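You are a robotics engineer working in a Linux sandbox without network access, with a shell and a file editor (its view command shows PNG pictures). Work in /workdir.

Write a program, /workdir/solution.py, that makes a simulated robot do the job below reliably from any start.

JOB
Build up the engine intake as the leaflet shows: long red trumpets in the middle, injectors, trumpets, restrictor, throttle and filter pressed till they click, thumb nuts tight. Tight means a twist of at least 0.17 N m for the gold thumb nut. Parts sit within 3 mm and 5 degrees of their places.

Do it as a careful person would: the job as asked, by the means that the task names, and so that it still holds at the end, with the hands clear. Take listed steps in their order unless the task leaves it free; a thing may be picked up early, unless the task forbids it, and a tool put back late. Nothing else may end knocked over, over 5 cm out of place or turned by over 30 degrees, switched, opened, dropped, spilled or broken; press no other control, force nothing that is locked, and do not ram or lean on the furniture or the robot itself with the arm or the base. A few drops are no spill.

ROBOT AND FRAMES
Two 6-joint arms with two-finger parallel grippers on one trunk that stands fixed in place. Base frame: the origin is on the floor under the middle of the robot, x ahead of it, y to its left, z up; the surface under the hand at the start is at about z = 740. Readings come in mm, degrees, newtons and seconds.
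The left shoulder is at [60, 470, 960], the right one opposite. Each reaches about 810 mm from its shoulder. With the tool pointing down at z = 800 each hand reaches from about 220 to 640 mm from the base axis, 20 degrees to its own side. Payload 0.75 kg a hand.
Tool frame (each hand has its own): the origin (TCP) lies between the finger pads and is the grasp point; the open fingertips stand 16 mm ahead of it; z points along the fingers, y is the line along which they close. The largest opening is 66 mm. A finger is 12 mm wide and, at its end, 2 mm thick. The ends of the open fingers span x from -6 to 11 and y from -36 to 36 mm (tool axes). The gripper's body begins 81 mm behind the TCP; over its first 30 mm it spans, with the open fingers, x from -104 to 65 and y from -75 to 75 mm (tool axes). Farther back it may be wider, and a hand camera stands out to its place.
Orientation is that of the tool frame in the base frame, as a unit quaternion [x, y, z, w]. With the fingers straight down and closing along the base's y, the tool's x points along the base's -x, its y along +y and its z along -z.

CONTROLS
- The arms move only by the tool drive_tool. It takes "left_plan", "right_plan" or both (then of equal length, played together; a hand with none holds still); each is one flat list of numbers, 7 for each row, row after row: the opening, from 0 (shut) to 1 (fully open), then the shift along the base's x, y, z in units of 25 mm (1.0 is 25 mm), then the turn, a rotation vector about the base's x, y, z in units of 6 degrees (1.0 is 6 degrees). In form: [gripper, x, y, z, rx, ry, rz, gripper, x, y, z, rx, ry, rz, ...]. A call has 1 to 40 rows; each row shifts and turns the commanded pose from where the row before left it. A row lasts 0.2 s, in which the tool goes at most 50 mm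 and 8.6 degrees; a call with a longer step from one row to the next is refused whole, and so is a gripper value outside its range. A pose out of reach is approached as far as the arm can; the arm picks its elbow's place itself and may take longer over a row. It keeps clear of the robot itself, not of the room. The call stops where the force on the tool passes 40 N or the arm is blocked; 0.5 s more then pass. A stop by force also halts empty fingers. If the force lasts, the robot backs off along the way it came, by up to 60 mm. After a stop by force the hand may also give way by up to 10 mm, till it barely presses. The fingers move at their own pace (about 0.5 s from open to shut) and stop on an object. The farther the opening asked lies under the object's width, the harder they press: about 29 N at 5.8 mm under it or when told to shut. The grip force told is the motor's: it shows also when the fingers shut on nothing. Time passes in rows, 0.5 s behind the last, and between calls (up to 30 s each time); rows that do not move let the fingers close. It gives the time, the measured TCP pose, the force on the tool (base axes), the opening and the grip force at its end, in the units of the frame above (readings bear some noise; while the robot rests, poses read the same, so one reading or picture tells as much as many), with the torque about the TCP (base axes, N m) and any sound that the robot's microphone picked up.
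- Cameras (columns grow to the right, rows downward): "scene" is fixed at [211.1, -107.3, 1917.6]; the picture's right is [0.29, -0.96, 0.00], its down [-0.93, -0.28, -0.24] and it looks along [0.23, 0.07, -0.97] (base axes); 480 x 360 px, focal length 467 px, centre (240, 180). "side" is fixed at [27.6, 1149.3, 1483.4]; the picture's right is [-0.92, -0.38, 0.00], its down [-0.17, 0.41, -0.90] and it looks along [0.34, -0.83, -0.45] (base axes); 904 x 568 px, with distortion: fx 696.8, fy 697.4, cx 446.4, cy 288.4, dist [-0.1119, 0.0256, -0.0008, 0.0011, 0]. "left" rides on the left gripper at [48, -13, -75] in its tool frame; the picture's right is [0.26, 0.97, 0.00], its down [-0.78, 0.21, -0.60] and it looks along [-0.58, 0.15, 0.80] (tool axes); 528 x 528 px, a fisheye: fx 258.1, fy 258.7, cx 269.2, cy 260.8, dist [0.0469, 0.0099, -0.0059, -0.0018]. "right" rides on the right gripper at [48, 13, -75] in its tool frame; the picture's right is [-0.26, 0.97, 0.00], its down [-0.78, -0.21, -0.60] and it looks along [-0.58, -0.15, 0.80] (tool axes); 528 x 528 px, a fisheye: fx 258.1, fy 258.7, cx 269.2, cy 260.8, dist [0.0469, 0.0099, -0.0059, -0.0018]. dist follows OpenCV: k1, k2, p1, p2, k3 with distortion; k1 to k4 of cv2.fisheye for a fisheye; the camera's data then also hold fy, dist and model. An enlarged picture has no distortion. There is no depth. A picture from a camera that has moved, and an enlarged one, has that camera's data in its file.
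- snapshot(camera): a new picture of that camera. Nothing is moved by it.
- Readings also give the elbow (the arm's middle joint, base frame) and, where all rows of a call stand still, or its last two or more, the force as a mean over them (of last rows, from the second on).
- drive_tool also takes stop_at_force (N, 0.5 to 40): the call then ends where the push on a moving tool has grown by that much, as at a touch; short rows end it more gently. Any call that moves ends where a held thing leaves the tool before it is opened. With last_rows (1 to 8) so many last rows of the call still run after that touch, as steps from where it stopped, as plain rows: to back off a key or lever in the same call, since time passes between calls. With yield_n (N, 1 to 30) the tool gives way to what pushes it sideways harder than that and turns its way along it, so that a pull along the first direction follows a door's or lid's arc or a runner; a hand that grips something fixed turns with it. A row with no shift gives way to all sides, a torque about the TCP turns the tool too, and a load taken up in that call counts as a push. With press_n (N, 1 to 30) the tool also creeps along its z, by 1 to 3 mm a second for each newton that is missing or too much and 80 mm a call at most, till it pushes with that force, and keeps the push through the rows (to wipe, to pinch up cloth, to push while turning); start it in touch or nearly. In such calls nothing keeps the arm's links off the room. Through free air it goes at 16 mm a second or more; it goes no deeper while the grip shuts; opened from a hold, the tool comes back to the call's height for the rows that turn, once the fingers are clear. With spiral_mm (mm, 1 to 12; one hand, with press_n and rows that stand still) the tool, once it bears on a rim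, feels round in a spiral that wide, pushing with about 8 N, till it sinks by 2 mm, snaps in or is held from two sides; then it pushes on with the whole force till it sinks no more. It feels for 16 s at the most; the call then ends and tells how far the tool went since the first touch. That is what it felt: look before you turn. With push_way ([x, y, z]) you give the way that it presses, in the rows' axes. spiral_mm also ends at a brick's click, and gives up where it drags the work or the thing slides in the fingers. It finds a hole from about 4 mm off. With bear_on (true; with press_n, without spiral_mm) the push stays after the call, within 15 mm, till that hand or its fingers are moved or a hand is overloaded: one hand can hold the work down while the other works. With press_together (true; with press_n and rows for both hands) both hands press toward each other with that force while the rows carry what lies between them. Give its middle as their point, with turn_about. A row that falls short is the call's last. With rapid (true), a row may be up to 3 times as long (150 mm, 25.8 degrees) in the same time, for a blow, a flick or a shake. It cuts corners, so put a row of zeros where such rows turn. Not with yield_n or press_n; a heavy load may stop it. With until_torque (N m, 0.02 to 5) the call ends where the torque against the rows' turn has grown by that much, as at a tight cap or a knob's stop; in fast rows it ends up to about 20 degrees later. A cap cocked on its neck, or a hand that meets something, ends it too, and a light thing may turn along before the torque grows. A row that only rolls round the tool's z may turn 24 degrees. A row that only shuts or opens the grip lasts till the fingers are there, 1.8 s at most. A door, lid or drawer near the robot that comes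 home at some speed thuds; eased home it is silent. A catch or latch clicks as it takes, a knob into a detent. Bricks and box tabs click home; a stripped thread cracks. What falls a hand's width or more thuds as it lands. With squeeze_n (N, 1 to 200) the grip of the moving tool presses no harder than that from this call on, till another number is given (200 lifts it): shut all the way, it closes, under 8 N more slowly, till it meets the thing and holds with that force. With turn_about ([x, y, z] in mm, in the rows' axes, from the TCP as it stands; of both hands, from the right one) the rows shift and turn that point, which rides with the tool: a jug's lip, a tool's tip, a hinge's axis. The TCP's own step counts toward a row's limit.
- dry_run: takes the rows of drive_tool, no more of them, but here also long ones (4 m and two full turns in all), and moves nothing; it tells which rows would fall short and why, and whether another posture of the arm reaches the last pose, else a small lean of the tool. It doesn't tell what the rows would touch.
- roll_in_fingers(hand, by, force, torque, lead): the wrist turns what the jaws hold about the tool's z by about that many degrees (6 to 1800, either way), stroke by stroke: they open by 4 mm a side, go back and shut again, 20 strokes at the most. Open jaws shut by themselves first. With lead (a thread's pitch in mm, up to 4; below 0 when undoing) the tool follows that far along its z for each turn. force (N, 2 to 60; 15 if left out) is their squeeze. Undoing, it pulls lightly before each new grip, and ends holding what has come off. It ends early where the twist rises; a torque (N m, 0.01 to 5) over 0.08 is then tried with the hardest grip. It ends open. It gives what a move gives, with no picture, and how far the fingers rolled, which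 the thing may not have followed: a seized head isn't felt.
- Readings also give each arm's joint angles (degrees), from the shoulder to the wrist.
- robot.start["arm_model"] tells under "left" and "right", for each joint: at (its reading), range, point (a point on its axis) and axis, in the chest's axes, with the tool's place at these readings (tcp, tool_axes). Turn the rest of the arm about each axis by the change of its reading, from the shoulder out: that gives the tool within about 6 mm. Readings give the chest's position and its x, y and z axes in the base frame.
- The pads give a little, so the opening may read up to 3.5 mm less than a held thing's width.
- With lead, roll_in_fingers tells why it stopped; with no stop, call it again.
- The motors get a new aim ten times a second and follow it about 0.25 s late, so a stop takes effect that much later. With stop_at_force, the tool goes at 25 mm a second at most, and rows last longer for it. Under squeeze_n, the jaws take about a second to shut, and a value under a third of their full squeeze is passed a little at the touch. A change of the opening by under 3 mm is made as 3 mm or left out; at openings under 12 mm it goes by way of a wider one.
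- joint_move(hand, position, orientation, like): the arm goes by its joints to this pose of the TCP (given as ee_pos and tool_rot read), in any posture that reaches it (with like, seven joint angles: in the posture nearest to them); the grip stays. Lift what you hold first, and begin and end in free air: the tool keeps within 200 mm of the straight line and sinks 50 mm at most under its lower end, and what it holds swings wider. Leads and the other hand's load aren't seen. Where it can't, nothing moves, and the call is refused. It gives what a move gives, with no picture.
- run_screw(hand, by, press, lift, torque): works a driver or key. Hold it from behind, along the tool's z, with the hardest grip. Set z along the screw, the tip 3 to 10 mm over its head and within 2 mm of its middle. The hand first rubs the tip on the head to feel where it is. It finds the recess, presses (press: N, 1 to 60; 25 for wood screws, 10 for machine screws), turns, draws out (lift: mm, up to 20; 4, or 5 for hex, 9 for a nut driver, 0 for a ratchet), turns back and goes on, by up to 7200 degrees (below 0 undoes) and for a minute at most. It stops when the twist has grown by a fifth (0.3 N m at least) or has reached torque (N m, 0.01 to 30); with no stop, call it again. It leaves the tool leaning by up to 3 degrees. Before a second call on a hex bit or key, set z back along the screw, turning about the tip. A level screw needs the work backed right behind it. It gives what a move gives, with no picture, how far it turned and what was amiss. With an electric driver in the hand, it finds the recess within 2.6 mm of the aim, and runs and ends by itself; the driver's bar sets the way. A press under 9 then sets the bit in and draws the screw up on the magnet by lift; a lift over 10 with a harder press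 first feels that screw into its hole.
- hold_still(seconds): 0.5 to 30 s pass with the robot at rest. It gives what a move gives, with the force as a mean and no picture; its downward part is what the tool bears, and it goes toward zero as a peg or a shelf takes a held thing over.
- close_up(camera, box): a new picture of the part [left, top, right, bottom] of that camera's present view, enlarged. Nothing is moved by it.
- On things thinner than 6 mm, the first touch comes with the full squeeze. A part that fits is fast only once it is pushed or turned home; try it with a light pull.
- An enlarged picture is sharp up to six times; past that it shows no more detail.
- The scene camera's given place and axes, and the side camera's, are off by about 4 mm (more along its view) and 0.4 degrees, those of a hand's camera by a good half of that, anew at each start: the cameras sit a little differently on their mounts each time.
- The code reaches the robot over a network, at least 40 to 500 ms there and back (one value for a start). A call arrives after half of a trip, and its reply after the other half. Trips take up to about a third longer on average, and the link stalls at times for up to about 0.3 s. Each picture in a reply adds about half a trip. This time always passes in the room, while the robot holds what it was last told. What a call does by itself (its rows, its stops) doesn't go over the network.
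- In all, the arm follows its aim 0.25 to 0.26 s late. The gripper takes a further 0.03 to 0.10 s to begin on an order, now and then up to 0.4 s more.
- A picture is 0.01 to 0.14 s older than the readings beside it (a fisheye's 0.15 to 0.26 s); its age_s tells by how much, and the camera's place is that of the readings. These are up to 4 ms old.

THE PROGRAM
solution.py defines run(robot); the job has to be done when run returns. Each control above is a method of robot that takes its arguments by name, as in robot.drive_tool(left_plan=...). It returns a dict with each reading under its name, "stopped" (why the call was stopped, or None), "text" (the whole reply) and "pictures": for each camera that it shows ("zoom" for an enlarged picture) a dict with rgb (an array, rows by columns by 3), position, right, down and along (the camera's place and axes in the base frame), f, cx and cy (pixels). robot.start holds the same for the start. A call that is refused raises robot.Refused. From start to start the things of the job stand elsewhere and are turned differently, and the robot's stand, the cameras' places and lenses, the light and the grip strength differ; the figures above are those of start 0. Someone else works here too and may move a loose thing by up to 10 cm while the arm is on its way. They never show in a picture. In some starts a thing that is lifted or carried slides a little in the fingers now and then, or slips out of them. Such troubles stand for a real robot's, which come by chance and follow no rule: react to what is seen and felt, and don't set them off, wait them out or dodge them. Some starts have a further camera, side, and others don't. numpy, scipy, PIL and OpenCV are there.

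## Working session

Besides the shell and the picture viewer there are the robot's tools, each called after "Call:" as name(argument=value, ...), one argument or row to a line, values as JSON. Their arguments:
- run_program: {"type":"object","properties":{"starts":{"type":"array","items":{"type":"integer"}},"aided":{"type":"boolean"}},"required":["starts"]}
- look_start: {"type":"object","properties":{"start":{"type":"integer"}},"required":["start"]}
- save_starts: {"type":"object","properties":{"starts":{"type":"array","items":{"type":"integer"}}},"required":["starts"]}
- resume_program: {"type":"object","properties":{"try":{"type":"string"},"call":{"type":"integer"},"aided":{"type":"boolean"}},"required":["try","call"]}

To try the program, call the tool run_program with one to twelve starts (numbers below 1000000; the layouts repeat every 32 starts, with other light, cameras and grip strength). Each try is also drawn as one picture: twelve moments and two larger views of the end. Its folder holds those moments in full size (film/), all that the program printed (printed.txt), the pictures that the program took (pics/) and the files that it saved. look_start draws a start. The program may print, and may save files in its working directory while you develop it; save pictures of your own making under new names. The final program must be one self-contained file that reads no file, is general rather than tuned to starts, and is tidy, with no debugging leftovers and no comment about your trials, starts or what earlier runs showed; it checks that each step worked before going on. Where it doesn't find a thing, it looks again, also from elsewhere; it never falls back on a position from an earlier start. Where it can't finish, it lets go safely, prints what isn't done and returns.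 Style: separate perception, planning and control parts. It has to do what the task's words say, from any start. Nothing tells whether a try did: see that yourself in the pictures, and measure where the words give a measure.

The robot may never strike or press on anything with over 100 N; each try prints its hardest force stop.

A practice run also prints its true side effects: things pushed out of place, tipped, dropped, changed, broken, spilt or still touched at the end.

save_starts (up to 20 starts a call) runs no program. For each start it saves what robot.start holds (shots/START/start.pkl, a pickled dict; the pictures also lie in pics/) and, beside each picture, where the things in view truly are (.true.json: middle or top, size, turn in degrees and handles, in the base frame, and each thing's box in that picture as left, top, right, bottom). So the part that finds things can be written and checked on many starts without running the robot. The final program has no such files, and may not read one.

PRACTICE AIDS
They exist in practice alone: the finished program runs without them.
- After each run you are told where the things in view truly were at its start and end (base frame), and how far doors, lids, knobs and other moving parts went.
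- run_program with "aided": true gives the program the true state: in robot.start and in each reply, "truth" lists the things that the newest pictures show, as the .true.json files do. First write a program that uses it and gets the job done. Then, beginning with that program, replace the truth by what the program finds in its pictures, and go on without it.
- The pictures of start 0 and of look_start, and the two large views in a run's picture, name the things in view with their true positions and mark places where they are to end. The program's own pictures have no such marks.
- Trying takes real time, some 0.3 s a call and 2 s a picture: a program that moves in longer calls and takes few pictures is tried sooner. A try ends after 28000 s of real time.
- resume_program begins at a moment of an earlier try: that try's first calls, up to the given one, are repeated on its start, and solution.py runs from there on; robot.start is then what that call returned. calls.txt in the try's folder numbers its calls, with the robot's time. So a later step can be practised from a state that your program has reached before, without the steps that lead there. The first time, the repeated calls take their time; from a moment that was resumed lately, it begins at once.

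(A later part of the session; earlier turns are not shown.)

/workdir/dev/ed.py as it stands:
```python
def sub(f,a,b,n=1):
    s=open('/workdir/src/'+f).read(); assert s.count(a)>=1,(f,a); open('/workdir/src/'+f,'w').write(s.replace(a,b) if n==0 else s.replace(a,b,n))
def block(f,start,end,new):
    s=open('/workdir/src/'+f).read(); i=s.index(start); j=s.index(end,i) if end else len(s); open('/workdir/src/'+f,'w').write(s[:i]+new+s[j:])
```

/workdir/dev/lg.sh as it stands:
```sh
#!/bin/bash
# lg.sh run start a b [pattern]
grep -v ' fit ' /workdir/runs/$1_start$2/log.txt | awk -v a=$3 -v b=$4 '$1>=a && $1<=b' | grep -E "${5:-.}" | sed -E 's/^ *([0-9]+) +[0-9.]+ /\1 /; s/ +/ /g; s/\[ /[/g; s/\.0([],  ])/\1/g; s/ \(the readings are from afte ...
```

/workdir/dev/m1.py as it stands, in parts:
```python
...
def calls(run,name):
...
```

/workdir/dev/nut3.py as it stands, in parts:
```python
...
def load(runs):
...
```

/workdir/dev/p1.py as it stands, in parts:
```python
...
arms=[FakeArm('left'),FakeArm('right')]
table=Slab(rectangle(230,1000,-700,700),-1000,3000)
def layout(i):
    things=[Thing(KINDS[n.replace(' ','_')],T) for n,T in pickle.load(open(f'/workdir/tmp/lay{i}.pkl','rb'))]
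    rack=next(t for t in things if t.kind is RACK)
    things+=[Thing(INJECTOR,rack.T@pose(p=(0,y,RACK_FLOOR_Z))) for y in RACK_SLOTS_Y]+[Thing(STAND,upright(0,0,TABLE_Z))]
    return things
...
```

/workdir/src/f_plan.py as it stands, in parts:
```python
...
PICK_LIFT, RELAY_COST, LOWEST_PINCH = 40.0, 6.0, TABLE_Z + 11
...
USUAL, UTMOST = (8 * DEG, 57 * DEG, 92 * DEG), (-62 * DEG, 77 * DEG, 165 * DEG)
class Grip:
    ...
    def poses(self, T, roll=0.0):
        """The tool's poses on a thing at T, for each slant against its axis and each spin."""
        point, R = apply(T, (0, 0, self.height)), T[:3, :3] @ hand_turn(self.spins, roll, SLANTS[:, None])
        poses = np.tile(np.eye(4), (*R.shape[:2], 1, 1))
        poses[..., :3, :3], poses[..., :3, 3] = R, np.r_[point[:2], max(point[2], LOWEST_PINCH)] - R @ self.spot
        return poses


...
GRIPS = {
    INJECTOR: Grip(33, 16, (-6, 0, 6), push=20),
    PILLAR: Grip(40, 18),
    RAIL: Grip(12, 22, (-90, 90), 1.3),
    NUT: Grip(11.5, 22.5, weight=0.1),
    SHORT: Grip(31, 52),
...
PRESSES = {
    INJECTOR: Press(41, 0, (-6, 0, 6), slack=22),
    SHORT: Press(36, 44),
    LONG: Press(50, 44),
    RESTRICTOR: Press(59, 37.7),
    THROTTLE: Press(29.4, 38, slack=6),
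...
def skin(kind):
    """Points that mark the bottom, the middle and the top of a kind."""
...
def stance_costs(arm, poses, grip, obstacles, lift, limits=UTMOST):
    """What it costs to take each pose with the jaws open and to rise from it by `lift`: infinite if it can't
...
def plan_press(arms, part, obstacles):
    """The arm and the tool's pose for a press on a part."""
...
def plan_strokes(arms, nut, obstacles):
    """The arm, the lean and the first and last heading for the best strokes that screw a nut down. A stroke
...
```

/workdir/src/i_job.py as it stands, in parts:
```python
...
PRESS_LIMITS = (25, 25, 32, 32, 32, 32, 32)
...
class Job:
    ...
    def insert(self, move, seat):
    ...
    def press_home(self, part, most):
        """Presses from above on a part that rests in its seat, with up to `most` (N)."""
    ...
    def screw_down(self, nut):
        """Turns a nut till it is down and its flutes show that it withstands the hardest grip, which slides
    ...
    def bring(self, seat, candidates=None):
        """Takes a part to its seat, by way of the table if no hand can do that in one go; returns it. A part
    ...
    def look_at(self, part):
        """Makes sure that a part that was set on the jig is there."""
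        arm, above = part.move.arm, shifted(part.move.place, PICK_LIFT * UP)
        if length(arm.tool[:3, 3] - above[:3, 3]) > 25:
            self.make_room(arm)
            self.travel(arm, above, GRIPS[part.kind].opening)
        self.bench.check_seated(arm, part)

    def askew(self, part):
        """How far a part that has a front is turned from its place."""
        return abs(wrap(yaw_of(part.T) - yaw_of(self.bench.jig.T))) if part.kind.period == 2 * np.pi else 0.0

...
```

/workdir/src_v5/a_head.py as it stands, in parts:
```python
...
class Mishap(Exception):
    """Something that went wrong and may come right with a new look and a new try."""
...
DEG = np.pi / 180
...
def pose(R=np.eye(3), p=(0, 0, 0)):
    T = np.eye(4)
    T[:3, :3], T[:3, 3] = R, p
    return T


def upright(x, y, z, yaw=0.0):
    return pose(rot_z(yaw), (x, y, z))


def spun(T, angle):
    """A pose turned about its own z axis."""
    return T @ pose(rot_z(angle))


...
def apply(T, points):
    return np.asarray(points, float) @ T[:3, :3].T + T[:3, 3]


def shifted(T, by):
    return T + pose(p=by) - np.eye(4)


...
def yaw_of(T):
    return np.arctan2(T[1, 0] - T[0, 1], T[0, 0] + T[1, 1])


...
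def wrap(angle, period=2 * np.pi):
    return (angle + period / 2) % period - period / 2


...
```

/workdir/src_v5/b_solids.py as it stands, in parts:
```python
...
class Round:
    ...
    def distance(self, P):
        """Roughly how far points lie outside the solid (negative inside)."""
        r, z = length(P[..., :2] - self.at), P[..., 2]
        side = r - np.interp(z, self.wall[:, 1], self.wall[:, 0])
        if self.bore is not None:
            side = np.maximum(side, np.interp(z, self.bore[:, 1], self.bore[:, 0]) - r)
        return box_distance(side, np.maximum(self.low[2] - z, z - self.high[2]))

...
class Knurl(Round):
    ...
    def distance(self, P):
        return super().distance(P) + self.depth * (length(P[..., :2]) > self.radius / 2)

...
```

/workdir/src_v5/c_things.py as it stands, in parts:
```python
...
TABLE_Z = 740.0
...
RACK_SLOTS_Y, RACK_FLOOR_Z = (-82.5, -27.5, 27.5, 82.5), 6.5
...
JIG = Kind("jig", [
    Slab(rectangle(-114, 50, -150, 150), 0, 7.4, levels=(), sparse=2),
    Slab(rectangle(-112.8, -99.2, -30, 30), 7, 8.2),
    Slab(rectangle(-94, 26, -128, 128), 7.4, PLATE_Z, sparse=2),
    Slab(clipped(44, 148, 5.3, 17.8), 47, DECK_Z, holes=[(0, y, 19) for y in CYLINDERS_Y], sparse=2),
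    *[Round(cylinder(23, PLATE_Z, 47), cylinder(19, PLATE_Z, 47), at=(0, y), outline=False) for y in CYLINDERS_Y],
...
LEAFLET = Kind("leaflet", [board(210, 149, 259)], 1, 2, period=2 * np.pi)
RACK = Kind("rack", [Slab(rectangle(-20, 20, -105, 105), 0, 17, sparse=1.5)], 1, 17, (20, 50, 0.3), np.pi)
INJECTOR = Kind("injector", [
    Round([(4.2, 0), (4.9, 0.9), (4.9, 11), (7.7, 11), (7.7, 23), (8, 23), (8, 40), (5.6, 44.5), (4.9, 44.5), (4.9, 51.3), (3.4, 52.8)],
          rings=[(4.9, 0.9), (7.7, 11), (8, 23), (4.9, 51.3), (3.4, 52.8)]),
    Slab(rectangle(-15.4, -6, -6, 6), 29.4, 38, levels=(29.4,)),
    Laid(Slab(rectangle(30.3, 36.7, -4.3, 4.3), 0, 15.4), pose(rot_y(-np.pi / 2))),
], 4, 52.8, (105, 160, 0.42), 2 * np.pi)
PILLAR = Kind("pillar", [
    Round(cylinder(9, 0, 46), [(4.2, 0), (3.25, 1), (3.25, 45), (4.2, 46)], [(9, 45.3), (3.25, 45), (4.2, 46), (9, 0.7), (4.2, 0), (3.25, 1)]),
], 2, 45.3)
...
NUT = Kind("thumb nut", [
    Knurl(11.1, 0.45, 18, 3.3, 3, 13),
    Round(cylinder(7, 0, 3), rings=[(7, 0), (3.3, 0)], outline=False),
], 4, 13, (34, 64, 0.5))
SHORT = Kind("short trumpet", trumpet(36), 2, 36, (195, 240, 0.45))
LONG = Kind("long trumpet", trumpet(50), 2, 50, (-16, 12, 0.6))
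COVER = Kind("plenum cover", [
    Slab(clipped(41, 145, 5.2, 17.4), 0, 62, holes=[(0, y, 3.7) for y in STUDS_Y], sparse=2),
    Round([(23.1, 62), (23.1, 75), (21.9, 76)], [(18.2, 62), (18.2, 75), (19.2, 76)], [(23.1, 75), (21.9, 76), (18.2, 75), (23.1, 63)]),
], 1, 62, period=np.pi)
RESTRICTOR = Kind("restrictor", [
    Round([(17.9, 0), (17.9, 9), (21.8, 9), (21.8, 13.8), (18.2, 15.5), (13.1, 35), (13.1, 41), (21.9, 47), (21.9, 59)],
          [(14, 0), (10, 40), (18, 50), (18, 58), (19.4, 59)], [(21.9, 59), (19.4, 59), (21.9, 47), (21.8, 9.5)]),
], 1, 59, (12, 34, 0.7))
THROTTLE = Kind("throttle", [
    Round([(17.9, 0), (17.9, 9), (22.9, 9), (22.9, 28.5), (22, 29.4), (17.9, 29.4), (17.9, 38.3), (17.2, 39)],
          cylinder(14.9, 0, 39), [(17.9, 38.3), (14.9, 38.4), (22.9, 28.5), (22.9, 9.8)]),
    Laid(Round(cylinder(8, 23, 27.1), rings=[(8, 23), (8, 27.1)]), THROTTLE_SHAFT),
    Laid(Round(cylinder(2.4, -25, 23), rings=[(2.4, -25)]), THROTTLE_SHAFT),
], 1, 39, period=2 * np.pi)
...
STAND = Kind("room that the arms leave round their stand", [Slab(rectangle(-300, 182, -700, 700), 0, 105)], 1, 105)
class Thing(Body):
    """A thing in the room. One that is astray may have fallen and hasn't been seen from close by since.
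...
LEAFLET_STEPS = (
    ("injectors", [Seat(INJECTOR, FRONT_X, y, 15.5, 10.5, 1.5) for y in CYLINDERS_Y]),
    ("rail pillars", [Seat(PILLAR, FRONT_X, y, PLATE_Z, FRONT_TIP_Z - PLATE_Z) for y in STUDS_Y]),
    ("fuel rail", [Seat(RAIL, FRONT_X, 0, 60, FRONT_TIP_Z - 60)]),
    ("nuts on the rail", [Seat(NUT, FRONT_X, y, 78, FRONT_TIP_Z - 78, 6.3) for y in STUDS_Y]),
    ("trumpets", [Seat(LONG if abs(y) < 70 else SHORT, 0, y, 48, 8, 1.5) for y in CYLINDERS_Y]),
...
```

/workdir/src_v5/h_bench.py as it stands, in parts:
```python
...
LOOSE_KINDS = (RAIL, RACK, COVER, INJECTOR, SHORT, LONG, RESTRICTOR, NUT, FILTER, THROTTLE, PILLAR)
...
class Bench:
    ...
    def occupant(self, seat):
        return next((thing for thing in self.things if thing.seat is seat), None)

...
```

```bash
cd /workdir/dev; python - <<'E'
import pickle,numpy as np
C={c[0]:c for c in pickle.load(open('../runs/031_start46/calls.pkl','rb'))}
t=C[497][3]['truth']; print(type(t), t.keys() if isinstance(t,dict) else '')
for x in (t['things'] if isinstance(t,dict) else t): print(x)
print([k for k in C[497][3]])
E
./lg.sh 031 46 205 266 | cut -c1-130; grep -n "thread\|strip\|tight" ../runs/031_start46/calls.txt | head
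```

```text
<class 'list'> 
{'name': 'rail pillar', 'centre': [477.0, -6.0, 777.0], 'size': [18.0, 18.0, 46.0], 'yaw': -67.0, 'tilt': 0, 'foot_top_z': [754.0, 800.0]}
{'name': 'rail pillar', 'centre': [477.0, 135.0, 777.0], 'size': [18.0, 18.0, 46.0], 'yaw': -50.0, 'tilt': 0, 'foot_top_z': [754.0, 800.0]}
{'name': 'fuel rail', 'centre': [477.0, 64.0, 809.0], 'size': [276.0, 22.0, 18.0], 'yaw': -90.0, 'tilt': 0, 'foot_top_z': [800.0, 818.0]}
{'name': 'plenum cover', 'centre': [601.0, 408.0, 778.0], 'size': [290.0, 82.0, 76.0], 'yaw': -19.0, 'tilt': 0, 'foot_top_z': [740.0, 816.0]}
{'name': 'fuel injector', 'centre': [473.0, 170.0, 782.0], 'size': [16.0, 24.0, 53.0], 'yaw': -90.0, 'tilt': 0, 'foot_top_z': [755.0, 808.0]}
{'name': 'fuel injector', 'centre': [473.0, 100.0, 782.0], 'size': [16.0, 24.0, 53.0], 'yaw': -91.0, 'tilt': 0, 'foot_top_z': [755.0, 808.0]}
{'name': 'fuel injector', 'centre': [473.0, 30.0, 782.0], 'size': [16.0, 24.0, 53.0], 'yaw': -90.0, 'tilt': 0, 'foot_top_z': [755.0, 808.0]}
{'name': 'fuel injector', 'centre': [473.0, -40.0, 782.0], 'size': [16.0, 24.0, 53.0], 'yaw': -90.0, 'tilt': 0, 'foot_top_z': [755.0, 808.0]}
{'name': 'gold thumb nut', 'centre': [473.0, 229.0, 746.0], 'size': [23.0, 23.0, 13.0], 'yaw': -101.0, 'tilt': 0, 'foot_top_z': [740.0, 753.0]}
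{'name': 'gold thumb nut', 'centre': [379.0, 273.0, 746.0], 'size': [23.0, 23.0, 13.0], 'yaw': -77.0, 'tilt': 0, 'foot_top_z': [740.0, 753.0]}
{'name': 'short intake trumpet', 'centre': [394.0, -134.0, 758.0], 'size': [52.0, 52.0, 36.0], 'yaw': -117.0, 'tilt': 0, 'foot_top_z': [740.0, 776.0]}
{'name': 'long intake trumpet', 'centre': [345.0, -265.0, 765.0], 'size': [52.0, 52.0, 50.0], 'yaw': -94.0, 'tilt': 0, 'foot_top_z': [740.0, 790.0]}
{'name': 'long intake trumpet', 'centre': [498.0, -155.0, 765.0], 'size': [52.0, 52.0, 50.0], 'yaw': -112.0, 'tilt': 0, 'foot_top_z': [740.0, 790.0]}
{'name': 'short intake trumpet', 'centre': [481.0, -357.0, 758.0], 'size': [52.0, 52.0, 36.0], 'yaw': -97.0, 'tilt': 0, 'foot_top_z': [740.0, 776.0]}
{'name': 'gold thumb nut', 'centre': [415.0, 211.0, 746.0], 'size': [23.0, 23.0, 13.0], 'yaw': -107.0, 'tilt': 0, 'foot_top_z': [740.0, 753.0]}
{'name': 'gold thumb nut', 'centre': [477.0, -5.0, 824.0], 'size': [23.0, 23.0, 13.0], 'yaw': 147.0, 'tilt': 0, 'foot_top_z': [818.0, 831.0]}
['stopped', 'text', '5.04 times; it has an f, cx and cy of its own', 'truth']
205 CHECKPOINT rail_pillars
205 ===== fuel rail [-78. 0. 60.]
205 PLAN 1.6 left lean 20 pick -101 place -90 l20 r0 h12 final [319. 106.] [484. 61. 800.]
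213 load [-1.3 0.4 -0.6] tilt 0.7 open 22 T [310, 111] z[783, 802] yaw -101 tilt 0
215 load [-1.2 0.5 -0.3] tilt 0.3 open 22 T [479, 68] z[845, 864] yaw -89 tilt 0
220 hover off [0.7 -0.2 35.4 -0.2 0.3 -0. ] F [11. -9. -7.] open 22.0
222 push 4 off [-0.1 0.7 28.1 0.6 -0.2 0.1] F [-5. 3. 3.] open 22.0
222 AIM False off [-0.1 0.7 28.1 0.6 -0.2 0.1] F [-5. 3. 3.] open 22.0
226 load [-1.3 0.7 -0.3] tilt 0.5 open 22 T [474, 67] z[844, 864] yaw -90 tilt 0
232 hover off [0.6 -1. 35.9 -0.2 0.4 -0.4] F [-11. 10. -2.] open 22.0
233 AIM True off [-0.1 0.2 26.2 0.3 -0.1 -0.2] F [-8. 7. -1.] open 22.0
235 low True off [1.2 -1.2 -0.4 0.8 -0.2 -0.2] F [-14. 10. 4.] open 22.0
236 push 5 off [1.3 -1. -0.5 0.7 -0.2 -0.2] F [7. -5. 12.] open 22.0
237 load [-1.1 0.8 -0.6] tilt 0.8 open 22 T [477, 64] z[800, 818] yaw -90 tilt 0
241 SEEN fuel rail 0.87 [-0.2 -0.4 0.3 0.5 -0.2 -0.1] y-0.1 T [477, 64] z[800, 818] yaw -90 tilt 0
242 CHECKPOINT fuel_rail
242 ===== thumb nut [-78. -70. 78.]
242 PLAN 0.6 left lean 25 pick -10 place -60 l25 r-0 h12 final [642. 281.] [484. -9. 818.]
249 load [-1.7 1.1 -0.7] tilt 0.4 open 20.5 T [634, 290] z[785, 798] yaw -120 tilt 0
251 load [-1.7 1.1 -0.7] tilt 0.4 open 20.5 T [473, -8] z[844, 858] yaw -172 tilt 0
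257 hover off [0.9 -0.9 18.5 -0.9 0.4 -0. ] F [8. -9. -5.] open 20.5
258 AIM True off [0.1 0.5 9. -0.1 -0.3 -0. ] F [-4. 7. 2.] open 20.5
259 low True off [0.8 0.6 6. -0.1 -0.1 -0. ] F [-6. 7. 5.] open 20.5
260 push 5 off [0.7 0.7 6. 0. -0.1 -0. ] F [3. -4. 11.] open 20.5
261 load [-2. 1.1 -0.4] tilt 0.2 open 20.5 T [477, -5] z[824, 837] yaw -170 tilt 0
265 SEEN thumb nut 0.87 [0.1 0.5 6.5 -0.1 -0.1 -0. ] y-7.7 T [477, -5] z[824, 837] yaw -170 tilt 0
265 STROKES left [35. -3.48 -93.48]
```

```bash
cd /workdir; for s in 33 36 39 44 45 46 47; do for k in restr throt air; do grep "SEEN $k" runs/031_start$s/log.txt | tail -1 | sed -E 's/ +/ /g' | cut -c1-130; done; done; grep -h "SEEN injector" runs/031_*/log.txt | sed -E 's/.*(y-?[0-9.]+) T.*yaw (-?[0-9]+).*/\1:\2/' | tr '\n' ' '
```

```text
1490 2503.4 SEEN restrictor 0.77 [-0.4 -0.4 1.1 0. 0.1 0. ] y0.0
1532 2565.2 SEEN throttle 0.66 [-0.4 0.2 1.4 -0.1 0. 4. ] y4.0
1560 2604.4 SEEN air filter 0.83 [ 0.1 0.4 1. -0.3 -0. -0. ] y0.0
1686 3180.3 SEEN restrictor 0.69 [-0.8 -0.6 0.9 0.2 0.1 0. ] y0.1
1727 3253.0 SEEN throttle 0.63 [-0.5 -0.3 1.1 -0.1 -0.1 2.2] y2.3
1754 3299.3 SEEN air filter 0.72 [ 0.1 -0. 0.8 -0.1 -0.1 -0. ] y0.1
1680 2769.2 SEEN restrictor 0.81 [-0.3 -0.6 1.2 0.1 0. -0. ] y-0.3
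1743 2888.6 SEEN throttle 0.79 [ 0.8 -0.4 1. -0.3 0.3 -1.1] y-1.4
1765 2920.9 SEEN air filter 0.75 [ 0.9 -0.3 0.9 -0.1 -0. 0. ] y-0.3
2091 3489.2 SEEN restrictor 0.70 [-0.2 0.8 0.9 0.4 -0.1 0. ] y-0.2
2148 3595.8 SEEN throttle 0.81 [ 0.6 0.4 0.2 -0.1 0.2 1. ] y0.8
2178 3640.0 SEEN air filter 0.70 [ 1.1 0.4 -0.2 0.1 0.1 0. ] y-0.2
1860 3215.9 SEEN restrictor 0.81 [-1.3 1.2 0.5 0. 0.1 -0. ] y0.1
1922 3339.0 SEEN throttle 0.84 [-0.5 0.6 1.2 -0.3 0.2 0.4] y0.5
1945 3374.2 SEEN air filter 0.77 [-0.5 0.6 0.7 -0.1 -0. 0. ] y0.1
1838 3326.8 SEEN restrictor 0.76 [-1. 1.2 1.3 0.1 -0.1 -0. ] y-0.0
1898 3441.1 SEEN throttle 0.78 [-0.7 0.8 1.3 -0.4 0.2 1.3] y1.3
1929 3489.3 SEEN air filter 0.79 [ 0.2 0.2 1.4 -0.2 0.1 0. ] y-0.0
1679 2782.0 SEEN restrictor 0.80 [0. 0.5 0.9 0.1 0.1 0. ] y0.1
1719 2841.1 SEEN throttle 0.63 [ 0.2 0.8 1. -0. -0.1 2.9] y3.0
1744 2877.2 SEEN air filter 0.74 [ 0.8 0.8 0.6 -0.1 -0.1 -0. ] y0.1
y1.2:-89 y0.4:-90 y-0.4:-91 y-0.2:-90 y0.4:-90 y0.7:-89 y1.4:-89 y-0.3:-91 y-0.3:-90 y-0.9:-90 y-0.2:-90 y-0.5:-90 y-1.4:-91 y-0.6:-90 y-1.4:-91 y-0.1:-90 y-0.2:-90 y-0.2:-90 y-0.0:-90 y-1.8:-91 y-0.4:-91 y2.7:-87 y-0.6:-90 y-1.6:-92 y0.1:-90 y-0.2:-90 y-1.6:-91 y-0.1:-90 y0.5:-90 y1.6:-89 y-0.3:-91 y0.5:-90 
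```

```bash
cd /workdir; for s in 33 36 39 44 45 46 47; do echo "== $s"; awk '/===== throttle/,/CHECKPOINT throttle/' runs/031_start$s/log.txt | grep -E "SEEN throttle|AIM|low|push 5|PRESSPLAN|PLAN" | sed -E 's/ +/ /g; s/F \[.*//; s/^ ?[0-9]+ [0-9.]+ //' | cut -c1-70 | tr '\n' ';' ; echo; done
```

```text
== 33
PLAN 2.1 right lean 40 pick 58 place 50 l40 r-0 h38 final [ 588. -307.;AIM True off [-0.7 -0.2 6.3 0.7 -0.3 0.8] ;low True off [ 0.2 0.9 2.5 0.3 -0.6 1.1] ;push 5 off [-0.4 0.8 2.2 0.4 -0.3 1.6] ;SEEN throttle 0.70 [-0.3 0.2 2.5 -0.3 -0.1 1.5] y1.6;PRESSPLAN right 52 40;SEEN throttle 0.72 [-0.2 0.1 2.1 -0.2 -0.1 1.5] y1.5;SEEN throttle 0.72 [-0.1 -0. 1.7 -0.4 -0.1 3.9] y3.9;
== 36
PLAN 2.0 right lean 40 pick 50 place 50 l40 r-0 h38 final [ 631. -342.;AIM True off [-0.4 -0.5 5.5 0.7 -0.7 0.1] ;low True off [ 0.1 -0.6 2. 0.6 -0.5 0.4] ;push 5 off [ 0.5 -0.3 1.5 0.3 -0.5 0.6] ;SEEN throttle 0.66 [-0. -0.5 2.2 -0.2 -0.2 1.1] y1.2;PRESSPLAN right 41 40;SEEN throttle 0.66 [-0.3 -0.4 2.1 -0.1 -0.1 1.3] y1.4;SEEN throttle 0.69 [-0.3 -0.4 1.1 -0.4 -0.3 2.3] y2.4;
== 39
PLAN 8.2 right lean 55 pick 74 place 50 l55 r0 h38 final [ 638. -237.];AIM False off [-0.1 -0.9 8.6 0.2 -0.1 -0.6] ;AIM False off [ 0. -0.8 8.4 -0.2 -0. -0.4] ;AIM False off [-0. -1.5 9.3 -0.4 -0.3 0. ] ;AIM True off [-0.1 -1. 2.7 0.3 0.6 0.1] ;low True off [ 1.1 0.5 2.2 -0.1 -0.2 0. ] ;push 5 off [ 1.1 0.5 2.1 0.1 -0.5 -0.1] ;SEEN throttle 0.69 [ 0.2 -0.8 2.3 0. -0.1 -0.2] y-0.6;PRESSPLAN left -41 35;SEEN throttle 0.69 [ 1.1 -0.9 2. -0.2 0.3 -0. ] y-0.3;SEEN throttle 0.71 [ 0.9 -0.3 0.9 -0.4 0.2 -1.1] y-1.4;
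== 44
PLAN 12.6 right lean 35 pick 22 place 10 l35 r-0 h38 relay [ 704. -304;AIM True;PLAN 4.8 left lean 50 pick -30 place -30 l50 r0 h38 final [384. -58.] ;AIM False off [-1.9 1.1 7.2 -0.6 -0.9 0. ] ;AIM False off [ 1. -0.6 7.5 0.1 -0.4 0. ] ;AIM True off [-0.6 0.6 5.7 0. -0.3 0.2] ;low True off [ 1. -0.3 0.8 -0.9 0. 0.2] ;push 5 off [ 0.5 -0.5 0.5 -0.9 0. 0.2] ;SEEN throttle 0.71 [ 0.5 1. 1.5 0.1 -0. 1. ] y0.7;PRESSPLAN left -39 50;SEEN throttle 0.69 [-0.2 1.5 1. 0.2 -0.1 1.1] y0.8;SEEN throttle 0.69 [0.4 0.6 0.4 0. 0. 1.2] y1.0;
== 45
PLAN 8.9 right lean 55 pick 64 place 40 l55 r-0 h38 final [ 663. -190.;AIM True off [-1.3 1.4 6.4 0.8 0.2 0.1] ;low True off [-0.3 2.6 2.5 0.5 0.2 0.4] ;push 5 off [-0.1 2.4 2.1 0.4 0.4 0.6] ;SEEN throttle 0.72 [-1.3 1.8 1.8 -0.1 -0.1 0.3] y0.4;PRESSPLAN left -40 35;SEEN throttle 0.75 [-0.4 0.9 2.1 -0.4 0.1 0.1] y0.2;SEEN throttle 0.75 [-0.4 0.7 1. -0.4 0.2 -0.1] y-0.0;
== 46
PLAN 8.1 right lean 20 pick 38 place 30 l20 r0 h38 relay [ 583. -244.];AIM True;PLAN 1.6 left lean 35 pick -30 place -30 l35 r0 h38 final [323. 3.] [5;AIM True off [-0.4 1.1 6. -0.7 -0.5 0.6] ;low True off [-0.1 0.7 2. -0.4 -0.7 0.6] ;push 5 off [ 0.1 0.5 1.5 -0.5 -0.5 0.8] ;SEEN throttle 0.72 [-1. 0.6 2.1 -0.4 0.1 1.5] y1.5;PRESSPLAN left -38 35;SEEN throttle 0.71 [-1.1 0.8 2. -0.3 0.2 1.8] y1.8;SEEN throttle 0.72 [-0.5 0.7 1.1 -0.4 0.2 1.1] y1.1;
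== 47
PLAN 2.3 right lean 40 pick 38 place 50 l40 r0 h38 final [ 629. -342.];AIM True off [-0.8 -0.9 2.6 0.6 -0.3 0.6] ;low True off [ 0.7 0.8 2.1 0.2 -0.9 0.4] ;push 5 off [ 0.4 0.1 1.9 0.4 -1.1 0.1] ;SEEN throttle 0.73 [ 0.5 0.3 2.1 -0.3 -0.3 3. ] y3.1;PRESSPLAN right 53 45;SEEN throttle 0.74 [ 0.1 -0. 1.8 -0. -0.2 3.1] y3.2;SEEN throttle 0.70 [ 0.2 0.6 0.7 -0.1 -0.2 2.8] y2.9;
```

```bash
cd /workdir; cat > tmp/e.py <<'E'
import sys; sys.path.insert(0,'/workdir/dev')
from ed import *
block('i_job.py','    def askew(self, part):','    def empty_hands','''    def askew(self, part):
        """How far a part that has a front is turned from its place."""
        return abs(wrap(yaw_of(part.T) - yaw_of(self.bench.jig.T))) if part.kind.period == 2 * np.pi else 0.0

    def straighten(self, part):
        """Sets a part down anew if it is askew and hasn't clicked yet; the click locks its turn."""
        for allowed in (2 * DEG, 2 * DEG, 3 * DEG):
            if not part.clicked and self.askew(part) > allowed:
                seat, part.seat = part.seat, None
                self.look_at(self.bring(seat, [part]))

    def install(self, seat):
        """Sets a part in its seat and presses or screws it home."""
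        part = self.bench.occupant(seat) or self.bring(seat)
        self.look_at(part)
        if part.kind is NUT:
            self.screw_down(part)
        for most in PRESS_LIMITS if part.kind in PRESSES else ():
            self.straighten(part)
            if not part.clicked:
                self.press_home(part, most)
        if part.kind in PRESSES and not part.clicked:
            raise Mishap(f"the {part.kind.name} didn't click")
        if self.askew(part) > 5 * DEG:
            print(f"Not right: the {part.kind.name} has clicked home {self.askew(part) / DEG:.0f} degrees askew.")

''')
E
python tmp/e.py; cd dev; cat > p7.py <<'E'
from p1 import *
L=[layout(i) for i in range(16)]
print(sorted((int(round(t[0].T[0,3],-1)),int(round(t[0].T[1,3],-1))) for t in L))
for kind in LOOSE_KINDS:
    if kind is INJECTOR: continue
    P=np.array([[*(t.T[:2,3]-l[0].T[:2,3]),*t.T[:2,3],yaw_of(t.T)/DEG] for l in L for t in l if t.kind is kind])
    gaps=[min(o.distance(apply(t.T,skin(kind)),200.).min() for o in l if o is not t and o.kind not in (INJECTOR,STAND)) for l in L for t in l if t.kind is kind]
    print('%-14s rel'%kind.name,P[:,:2].min(0).round(),P[:,:2].max(0).round(),'abs',P[:,2:4].min(0).round(),P[:,2:4].max(0).round(),'yaw',P[:,4].min().round(),P[:,4].max().round(),'gaps',np.sort(gaps)[:4].round())
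E
python p7.py; python -c "
from fl import *
print(pickle.load(open('../runs/029_start12/table.pkl','rb')))" | head -12
```

```text
[(500, 10), (500, 20), (510, 10), (510, 20), (540, -40), (540, 20), (550, -40), (550, 10), (550, 60), (560, -40), (560, -40), (560, 60), (560, 60), (570, -30), (570, 10), (600, 10)]
fuel rail      rel [-269. -114.] [-235.   44.] abs [ 256. -116.] [358. 108.] yaw -11.0 7.0 gaps [22. 24. 26. 27.]
rack           rel [-197.  -49.] [-143.   74.] abs [337. -31.] [439. 123.] yaw -16.0 16.0 gaps [ 5. 10. 11. 11.]
plenum cover   rel [-117.  321.] [ 67. 382.] abs [435. 286.] [607. 419.] yaw -90.0 87.0 gaps [26. 30. 32. 36.]
short trumpet  rel [-211. -436.] [  24. -136.] abs [ 331. -466.] [ 590. -124.] yaw -0.0 0.0 gaps [ 0.  6. 10. 13.]
long trumpet   rel [-246. -354.] [  69. -154.] abs [ 287. -361.] [ 619. -121.] yaw -0.0 0.0 gaps [0. 7. 8. 9.]
restrictor     rel [  17. -270.] [ 131. -177.] abs [ 521. -285.] [ 676. -122.] yaw -0.0 0.0 gaps [ 5. 11. 14. 16.]
thumb nut      rel [-268.  108.] [ 80. 302.] abs [273. 113.] [640. 337.] yaw -0.0 0.0 gaps [2. 4. 8. 8.]
air filter     rel [ -58. -317.] [  43. -202.] abs [ 438. -351.] [ 616. -242.] yaw -0.0 0.0 gaps [25. 30. 32. 33.]
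throttle       rel [  21. -341.] [ 145. -236.] abs [ 522. -382.] [ 694. -201.] yaw -28.0 24.0 gaps [20. 24. 25. 27.]
pillar         rel [-79. 109.] [171. 268.] abs [468.  71.] [701. 279.] yaw -0.0 0.0 gaps [0. 1. 3. 6.]
[[ 864.06 -525.21]
 [ 864.06  589.99]
 [ 860.86  599.59]
 [ 854.46  615.59]
 [ 843.26  637.99]
 [ 764.86  639.59]
 [ 435.26  639.59]
 [ 428.86  636.39]
 [ 414.46  628.39]
 [ 363.26  599.59]
 [ 326.46  578.79]
 [ 315.26  572.39]
```

```bash
cd /workdir/dev; cat > p8.py <<'E'
from p1 import *
L=[layout(i) for i in range(16)]
def gap(t,things):
    s=apply(t.T,skin(t.kind))
    return min(min(o.distance(s,60.).min(), t.distance(apply(o.T,skin(o.kind)),60.).min() if o.kind in LOOSE_KINDS else 99) for o in things if o is not t and o.kind not in (INJECTOR,STAND))
def synth(seed):
    rng=np.random.default_rng(seed)
    while True:
        jx,jy=[(505,15),(555,-35),(555,15),(555,65),(605,15),(505,15),(605,15),(605,65),(505,-35),(605,-35),(505,65)][rng.integers(11)]
        J=np.array([jx,jy])+rng.normal(0,5,2); b=L[rng.integers(16)]
        things=[Thing(JIG,upright(*J,TABLE_Z,rng.normal(0,.3)*DEG)),Thing(LEAFLET,shifted(b[1].T,np.r_[J-b[0].T[:2,3],0]))]
        for kind in LOOSE_KINDS:
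            for k in range(kind.count*(kind is not INJECTOR)):
                for _ in range(200):
                    l=L[rng.integers(16)]; s=[t for t in l if t.kind is kind]; s=s[rng.integers(len(s))]
                    t=Thing(kind,spun(shifted(s.T,np.r_[J-l[0].T[:2,3]+rng.normal(0,10,2),0]),rng.normal(0,3)*DEG)); P=apply(t.T,skin(kind))
                    if P[:,0].min()>232 and t.T[0,3]<(715 if kind is not COVER else 640) and gap(t,things)>6: things.append(t); break
        if len(things)==19: break
    moved=''
    if rng.random()<.6:
        t=things[rng.integers(2,19)]; T0=t.T
        for _ in range(100):
            a=rng.uniform(0,7); t.T=spun(shifted(T0,rng.uniform(40,100)*np.array([np.cos(a),np.sin(a),0])),rng.normal(0,10)*DEG)
            if apply(t.T,skin(t.kind))[:,0].min()>232 and gap(t,things)>8: moved=t.kind.name; break
        else: t.T=T0
    rack=next(t for t in things if t.kind is RACK)
    things+=[Thing(INJECTOR,rack.T@pose(p=(0,y,RACK_FLOOR_Z))) for y in RACK_SLOTS_Y]+[Thing(STAND,upright(0,0,TABLE_Z))]
    return things,moved
class M: arm=arms[0]
def trial(things):
    jig=things[0]; out=[]
    for name,seats in LEAFLET_STEPS:
        my=np.mean([t.T[1,3] for t in things if t.kind is seats[0].kind and t.seat is None])
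        for seat in sorted(seats,key=lambda s:-abs((jig.T@s.T)[1,3]-my)):
            o=bring(things,seat); part=next((t for t in things if t.seat is seat),None)
            if part is None:
                c=[t for t in things if t.kind is seat.kind and t.seat is None]; part=c[0]
                o+=str([(t.T[:2,3].round().astype(int).tolist(),round(gap(t,things))) for t in c]); part.seat=seat; part.T=jig.T@seat.T
            rest=[t for t in things if t is not part]; part.move=M
            try:
                if seat.kind is NUT: r=plan_strokes(arms,part.T,rest); o+=' S%d'%round((r[2]-r[3])/DEG) if r[2]-r[3]<45*DEG else ''
                if seat.kind in PRESSES: plan_press(arms,part,rest)
            except Trouble as t: o+=' FAIL '+str(t)
            if 'FAIL' in o or 'LOOP' in o or '*' in o or ' S' in o or o.count('>')>1: out.append(seat.kind.name+o)
    return out
if __name__=='__main__':
    for seed in range(int(sys.argv[1]),int(sys.argv[2])):
        t0=time.time(); things,moved=synth(seed); print(seed,things[0].T[:2,3].round(),moved,'|',' ; '.join(trial(things)),'%.0fs'%(time.time()-t0),flush=True)
E
(OMP_NUM_THREADS=1 OPENBLAS_NUM_THREADS=1 timeout 570 python p8.py 0 40 > ../tmp/p8a.txt 2>&1 &  OMP_NUM_THREADS=1 OPENBLAS_NUM_THREADS=1 timeout 570 python p8.py 100 140 > ../tmp/p8b.txt 2>&1; wait); cat ../tmp/p8a.txt ../tmp/p8b.txt | cut -c1-220
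```

```text
(no output)
```

```bash
cd /workdir/dev; pgrep -af p8.py; grep -c "def straighten" ../src/i_job.py; sed -i 's/len(things)==19/len(things)==18/; s/rng.integers(2,19)/rng.integers(2,18)/' p8.py; export OMP_NUM_THREADS=1 OPENBLAS_NUM_THREADS=1; (timeout 500 python p8.py 0 40 > ../tmp/p8a.txt 2>&1 &  timeout 500 python p8.py 100 140 > ../tmp/p8b.txt 2>&1; wait); cat ../tmp/p8a.txt ../tmp/p8b.txt | cut -c1-220
```

```text
1
0 [604. -32.]  | pillar L*35/13> L30/1 13s
1 [509.  17.]  |  5s
2 [602. -37.] short trumpet |  8s
3 [492. -33.] fuel rail |  6s
4 [604.  73.] thumb nut | thumb nut L45/6 S30 6s
5 [598.  64.]  |  9s
6 [614.   2.]  | fuel rail FAIL[([377, 35], 13)] ; air filter R55/10 FAIL no hand can press on the air filter 20s
7 [506.  64.] long trumpet | fuel rail R*15/12> L30/3 9s
8 [598.  58.]  |  9s
9 [606.   7.]  |  7s
10 [501. -39.]  |  6s
11 [562. -29.] plenum cover |  7s
12 [610.  19.]  |  6s
13 [590. -30.]  |  9s
14 [550. -43.] long trumpet |  6s
15 [509.  58.] long trumpet |  5s
16 [508.  20.]  |  7s
17 [507. -38.]  |  6s
18 [599. -32.]  |  9s
19 [610.  17.] throttle |  6s
20 [611. -28.] long trumpet |  8s
21 [563.  56.] thumb nut |  6s
22 [499. -42.] thumb nut |  6s
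23 [506.  15.]  | fuel rail R*15/10> R20/2 8s
24 [607.   9.] rack |  7s
25 [505.  12.] air filter | fuel rail R*15/10> R20/2 9s
26 [590. -29.]  | pillar L*35/12> L25/1 12s
27 [509.  20.] rack | fuel rail L*15/9> L15/1 9s
28 [606.  64.]  | thumb nut L50/6 S30 7s
29 [505.  64.] pillar | fuel rail L*10/10> L15/1 9s
30 [559. -40.] thumb nut |  5s
31 [606.  18.]  |  5s
32 [609. -35.]  |  9s
33 [602. -32.]  |  9s
34 [499.  28.] long trumpet | fuel rail R*15/9> L20/1 8s
35 [559. -29.] fuel rail |  6s
36 [604.  14.]  |  7s
37 [553. -42.]  |  6s
38 [556.  16.] thumb nut | fuel rail R*5/16> L30/1 8s
39 [506.  66.]  |  5s
100 [506. -31.]  |  6s
101 [545.  68.]  |  7s
102 [616.  20.] restrictor |  8s
103 [599.  18.] restrictor | restrictor FAIL[([768, -225], 16)] 5s
104 [608.  62.] pillar | thumb nut L50/6 S30 7s
105 [561.  75.]  |  8s
106 [607.  17.]  |  6s
107 [546. -35.] pillar | pillar FAIL[([612, 45], 8)] 7s
108 [505.  25.]  | fuel rail L*10/11> L10/2 9s
109 [611.  15.]  |  8s
110 [606.  21.] plenum cover |  8s
111 [501.  16.] rack |  7s
112 [560.  12.] throttle |  5s
113 [558.  65.] rack | pillar L*25/12> L15/0 10s
114 [556. -39.]  |  6s
115 [595.  11.] long trumpet |  5s
116 [555.  20.]  |  8s
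117 [560. -42.] long trumpet |  5s
118 [607.  16.] fuel rail |  6s
119 [614.  11.] long trumpet |  11s
120 [560.  65.] thumb nut |  5s
121 [552.  16.]  | fuel rail FAIL[([308, 53], 7)] 5s
122 [603. -35.] thumb nut | thumb nut FAIL[([693, 127], 31)] 8s
123 [503.  21.]  | fuel rail L*10/10> L15/1 11s
124 [602. -41.] pillar | pillar L*35/16> L30/1 13s
125 [591.  14.]  |  5s
126 [556.  77.]  |  8s
127 [496.  17.]  |  6s
128 [597.  61.] thumb nut |  9s
129 [596.  13.]  |  4s
130 [610.  61.]  | thumb nut L50/6 S30 7s
131 [511.  12.] pillar |  6s
132 [606. -43.]  |  9s
133 [505.   9.] short trumpet |  5s
134 [505. -33.]  | fuel rail L*25/11> L30/1 9s
135 [507.  14.]  |  6s
136 [497.  72.] plenum cover | fuel rail R*15/12> R30/3 10s
137 [501.  12.]  | fuel rail R*10/10> L25/1 8s
138 [602.  58.]  |  8s
139 [597.  14.]  |  5s
```

```bash
cd /workdir/dev; cat > mv.py <<'E'
import pickle,glob,sys,numpy as np
for run in sorted(sum([glob.glob('/workdir/runs/%s_start*'%r) for r in sys.argv[1:]],[])):
    try: C=pickle.load(open(run+'/calls.pkl','rb'))
    except Exception: continue
    last=None
    for n,name,kw,r in C:
        t=r.get('truth')
        if 'left_ee_pos' in r: hands=[np.array(r[k+'_ee_pos']) for k in('left','right')]
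        if not t: continue
        if last:
            for a in last:
                if a['foot_top_z'][0]>748 : continue
                same=[b for b in t if b['name']==a['name']]
                if not same or len(same)!=sum(b['name']==a['name'] for b in last) or min(np.linalg.norm(np.subtract(a['centre'],b['centre'])) for b in same)<5: continue
                new=[b for b in same if min(np.linalg.norm(np.subtract(c['centre'],b['centre'])) for c in last if c['name']==a['name'])>=5 and b['foot_top_z'][0]<748]
                for b in new:
                    near=sorted((np.linalg.norm(np.subtract(c['centre'],b['centre'])[:2]),c['name']) for c in t if c is not b)[0]
                    print(run[-11:],n,a['name'],a['centre'][:2],'->',b['centre'][:2],'d %.0f'%np.linalg.norm(np.subtract(a['centre'],b['centre'])),'yaw %+.0f'%(b['yaw']-a['yaw']),'near %.0f %s'%near,'hand %.0f'%min(np.linalg.norm(h-a['centre']) for h in hands))
        last=t
E
python mv.py 025 026 027 031; grep -h "MISHAP.*where it was" ../runs/02[567]*/log.txt ../runs/031*/log.txt | cut -c1-80
```

```text
/025_start0 789 short intake trumpet [345.0, -254.0] -> [344.0, -256.0] d 6 yaw +0 near 90 long intake trumpet hand 19
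/025_start0 1335 gold thumb nut [524.0, 135.0] -> [467.0, 200.0] d 86 yaw -3 near 130 fuel injector hand 56
/025_start1 526 gold thumb nut [393.0, 225.0] -> [444.0, 201.0] d 56 yaw +1 near 84 fuel injector hand 59
/025_start1 528 gold thumb nut [446.0, 200.0] -> [475.0, 188.0] d 31 yaw -6 near 86 fuel injector hand 619
/025_start1 915 short intake trumpet [380.0, -407.0] -> [376.0, -406.0] d 6 yaw -8 near 319 fuel injector hand 26
/025_start2 590 gold thumb nut [376.0, 179.0] -> [376.0, 183.0] d 5 yaw +0 near 78 gold thumb nut hand 14
/025_start2 592 gold thumb nut [378.0, 181.0] -> [375.0, 182.0] d 8 yaw +0 near 79 gold thumb nut hand 11
/025_start2 895 short intake trumpet [311.0, -28.0] -> [306.0, -30.0] d 6 yaw +0 near 158 long intake trumpet hand 20
/025_start2 902 short intake trumpet [307.0, -30.0] -> [306.0, -31.0] d 6 yaw +1 near 157 long intake trumpet hand 14
/025_start3 717 short intake trumpet [260.0, -66.0] -> [259.0, -68.0] d 5 yaw -2 near 132 long intake trumpet hand 17
/025_start5 731 short intake trumpet [298.0, -56.0] -> [297.0, -57.0] d 6 yaw -1 near 179 fuel injector hand 15
/025_start6 878 long intake trumpet [324.0, -271.0] -> [378.0, -251.0] d 58 yaw -6 near 187 fuel injector hand 65
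/025_start6 969 plenum cover [439.0, 389.0] -> [432.0, 399.0] d 12 yaw +1 near 178 gold thumb nut hand 92
/026_start3 477 fuel rail [270.0, 10.0] -> [263.0, 8.0] d 7 yaw +3 near 59 fuel injector hand 357
/026_start3 477 fuel injector [332.0, 17.0] -> [321.0, -4.0] d 29 yaw +14 near 30 plenum cover hand 308
/026_start3 477 fuel injector [353.0, -62.0] -> [321.0, -4.0] d 71 yaw -61 near 30 plenum cover hand 311
/026_start7 124 plenum cover [542.0, 426.0] -> [489.0, 438.0] d 54 yaw -1 near 125 gold thumb nut hand 91
027_start10 927 gold thumb nut [301.0, 0.0] -> [300.0, 2.0] d 5 yaw +0 near 173 fuel injector hand 15
027_start11 512 gold thumb nut [281.0, 145.0] -> [241.0, 105.0] d 57 yaw +2 near 163 gold thumb nut hand 55
027_start11 513 gold thumb nut [241.0, 105.0] -> [224.0, 89.0] d 23 yaw +1 near 187 gold thumb nut hand 78
/027_start2 684 short intake trumpet [415.0, -224.0] -> [358.0, -240.0] d 59 yaw +0 near 67 long intake trumpet hand 67
/027_start2 685 short intake trumpet [358.0, -240.0] -> [344.0, -243.0] d 14 yaw -1 near 62 long intake trumpet hand 88
/027_start2 712 short intake trumpet [307.0, -30.0] -> [305.0, -32.0] d 8 yaw -2 near 156 long intake trumpet hand 14
/027_start3 738 short intake trumpet [259.0, -67.0] -> [258.0, -69.0] d 5 yaw -2 near 131 long intake trumpet hand 17
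031_start33 740 short intake trumpet [263.0, 5.0] -> [262.0, 3.0] d 6 yaw +0 near 163 fuel injector hand 18
031_start36 197 rail pillar [503.0, 389.0] -> [507.0, 390.0] d 6 yaw +0 near 125 plenum cover hand 38
031_start36 980 gold thumb nut [295.0, -3.0] -> [294.0, -1.0] d 6 yaw +0 near 179 fuel injector hand 7
031_start44 930 long intake trumpet [376.0, -37.0] -> [376.0, -39.0] d 5 yaw +0 near 148 fuel injector hand 27
031_start45 838 long intake trumpet [307.0, -9.0] -> [306.0, -11.0] d 6 yaw +0 near 169 fuel injector hand 22
031_start45 844 long intake trumpet [307.0, -9.0] -> [308.0, 44.0] d 53 yaw +0 near 166 fuel injector hand 68
031_start46 965 long intake trumpet [314.0, -54.0] -> [314.0, -55.0] d 5 yaw -1 near 160 fuel injector hand 22
031_start46 1050 short intake trumpet [481.0, -357.0] -> [530.0, -342.0] d 51 yaw -1 near 307 fuel injector hand 64
031_start47 976 gold thumb nut [300.0, 57.0] -> [299.0, 59.0] d 5 yaw -1 near 169 gold thumb nut hand 8
1336 2593.2 MISHAP the thumb nut is not where it was
 527  833.8 MISHAP the thumb nut is not where it was
 879 1401.3 MISHAP the long trumpet is not where it was
 125  254.4 MISHAP the plenum cover is not where it was
 513 1116.3 MISHAP the thumb nut is not where it was
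 685 1509.5 MISHAP the short trumpet is not where it was
1441 2555.4 MISHAP the restrictor is not where it was
1606 2866.4 MISHAP the air filter is not where it was
 845 1519.9 MISHAP the long trumpet is not where it was
1051 1944.0 MISHAP the short trumpet is not where it was
```

```bash
cd /workdir/dev; cat > p9.py <<'E'
from p8 import *
for jx,jy in ((605,15),(612,0),(620,0),(628,0)):
  jig=Thing(JIG,upright(jx,jy,740)); things=[jig,Thing(LEAFLET,jig.T@pose(p=(150,0,0)))]; line=''
  for name,seats in LEAFLET_STEPS:
    for seat in seats:
        part=Thing(seat.kind,jig.T@seat.T); out=[]
        for lim in (USUAL,(8*DEG,67*DEG,92*DEG)):
            for g,lift in ((GRIPS[seat.kind],seat.depth+12),(PRESSES.get(seat.kind),PICK_LIFT)):
                if g: out.append(min(stance_costs(a,g.poses(part.T),g,things,lift,lim).min() for a in arms))
        if max(out)>5: line+=' %s%s'%(seat.kind.name[:5],np.round(out).tolist())
        things.append(part)
  print(jx,jy,line)
for kind,xy in ((NUT,(224,89)),(NUT,(215,0)),(NUT,(215,300)),(NUT,(215,450)),(SHORT,(235,-100)),(SHORT,(235,-400)),(LONG,(235,-300)),(PILLAR,(230,200)),(RESTRICTOR,(720,-250)),(THROTTLE,(740,-300)),(THROTTLE,(760,-350)),(PILLAR,(740,250)),(COVER,(660,450)),(COVER,(380,480))):
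    things=layout(12); t=next(t for t in things if t.kind is kind); t.T[:2,3]=xy; things=[o for o in things if o is t or o.kind not in LOOSE_KINDS]
    seat=next(s for _,ss in LEAFLET_STEPS for s in ss if s.kind is kind); print(kind.name,xy,bring(things,seat,[t]),flush=True)
E
python p9.py
```

```text
605 15  fuel [6.0, 6.0]
612 0  fuel [inf, inf] plenu[6.0, 5.0] air f[6.0, inf, 4.0, 5.0]
620 0  fuel [inf, inf] plenu[7.0, 5.0] air f[8.0, inf, 5.0, 6.0]
628 0  fuel [inf, inf] plenu[9.0, 6.0] throt[6.0, 6.0, 5.0, 5.0] air f[inf, inf, 6.0, 6.0]
thumb nut (224, 89)  R25/2
thumb nut (215, 0)  R25/2
thumb nut (215, 300)  L25/10> R20/0
thumb nut (215, 450)  L-20/18> R20/1
short trumpet (235, -100)  R30/2
short trumpet (235, -400)  R30/13> R30/1
long trumpet (235, -300)  R40/6
pillar (230, 200)  L40/4
restrictor (720, -250)  R50/6
throttle (740, -300)  R55/8
throttle (760, -350)  R55/11
pillar (740, 250)  L45/5
plenum cover (660, 450)  L50/6
plenum cover (380, 480)  L50/7
```

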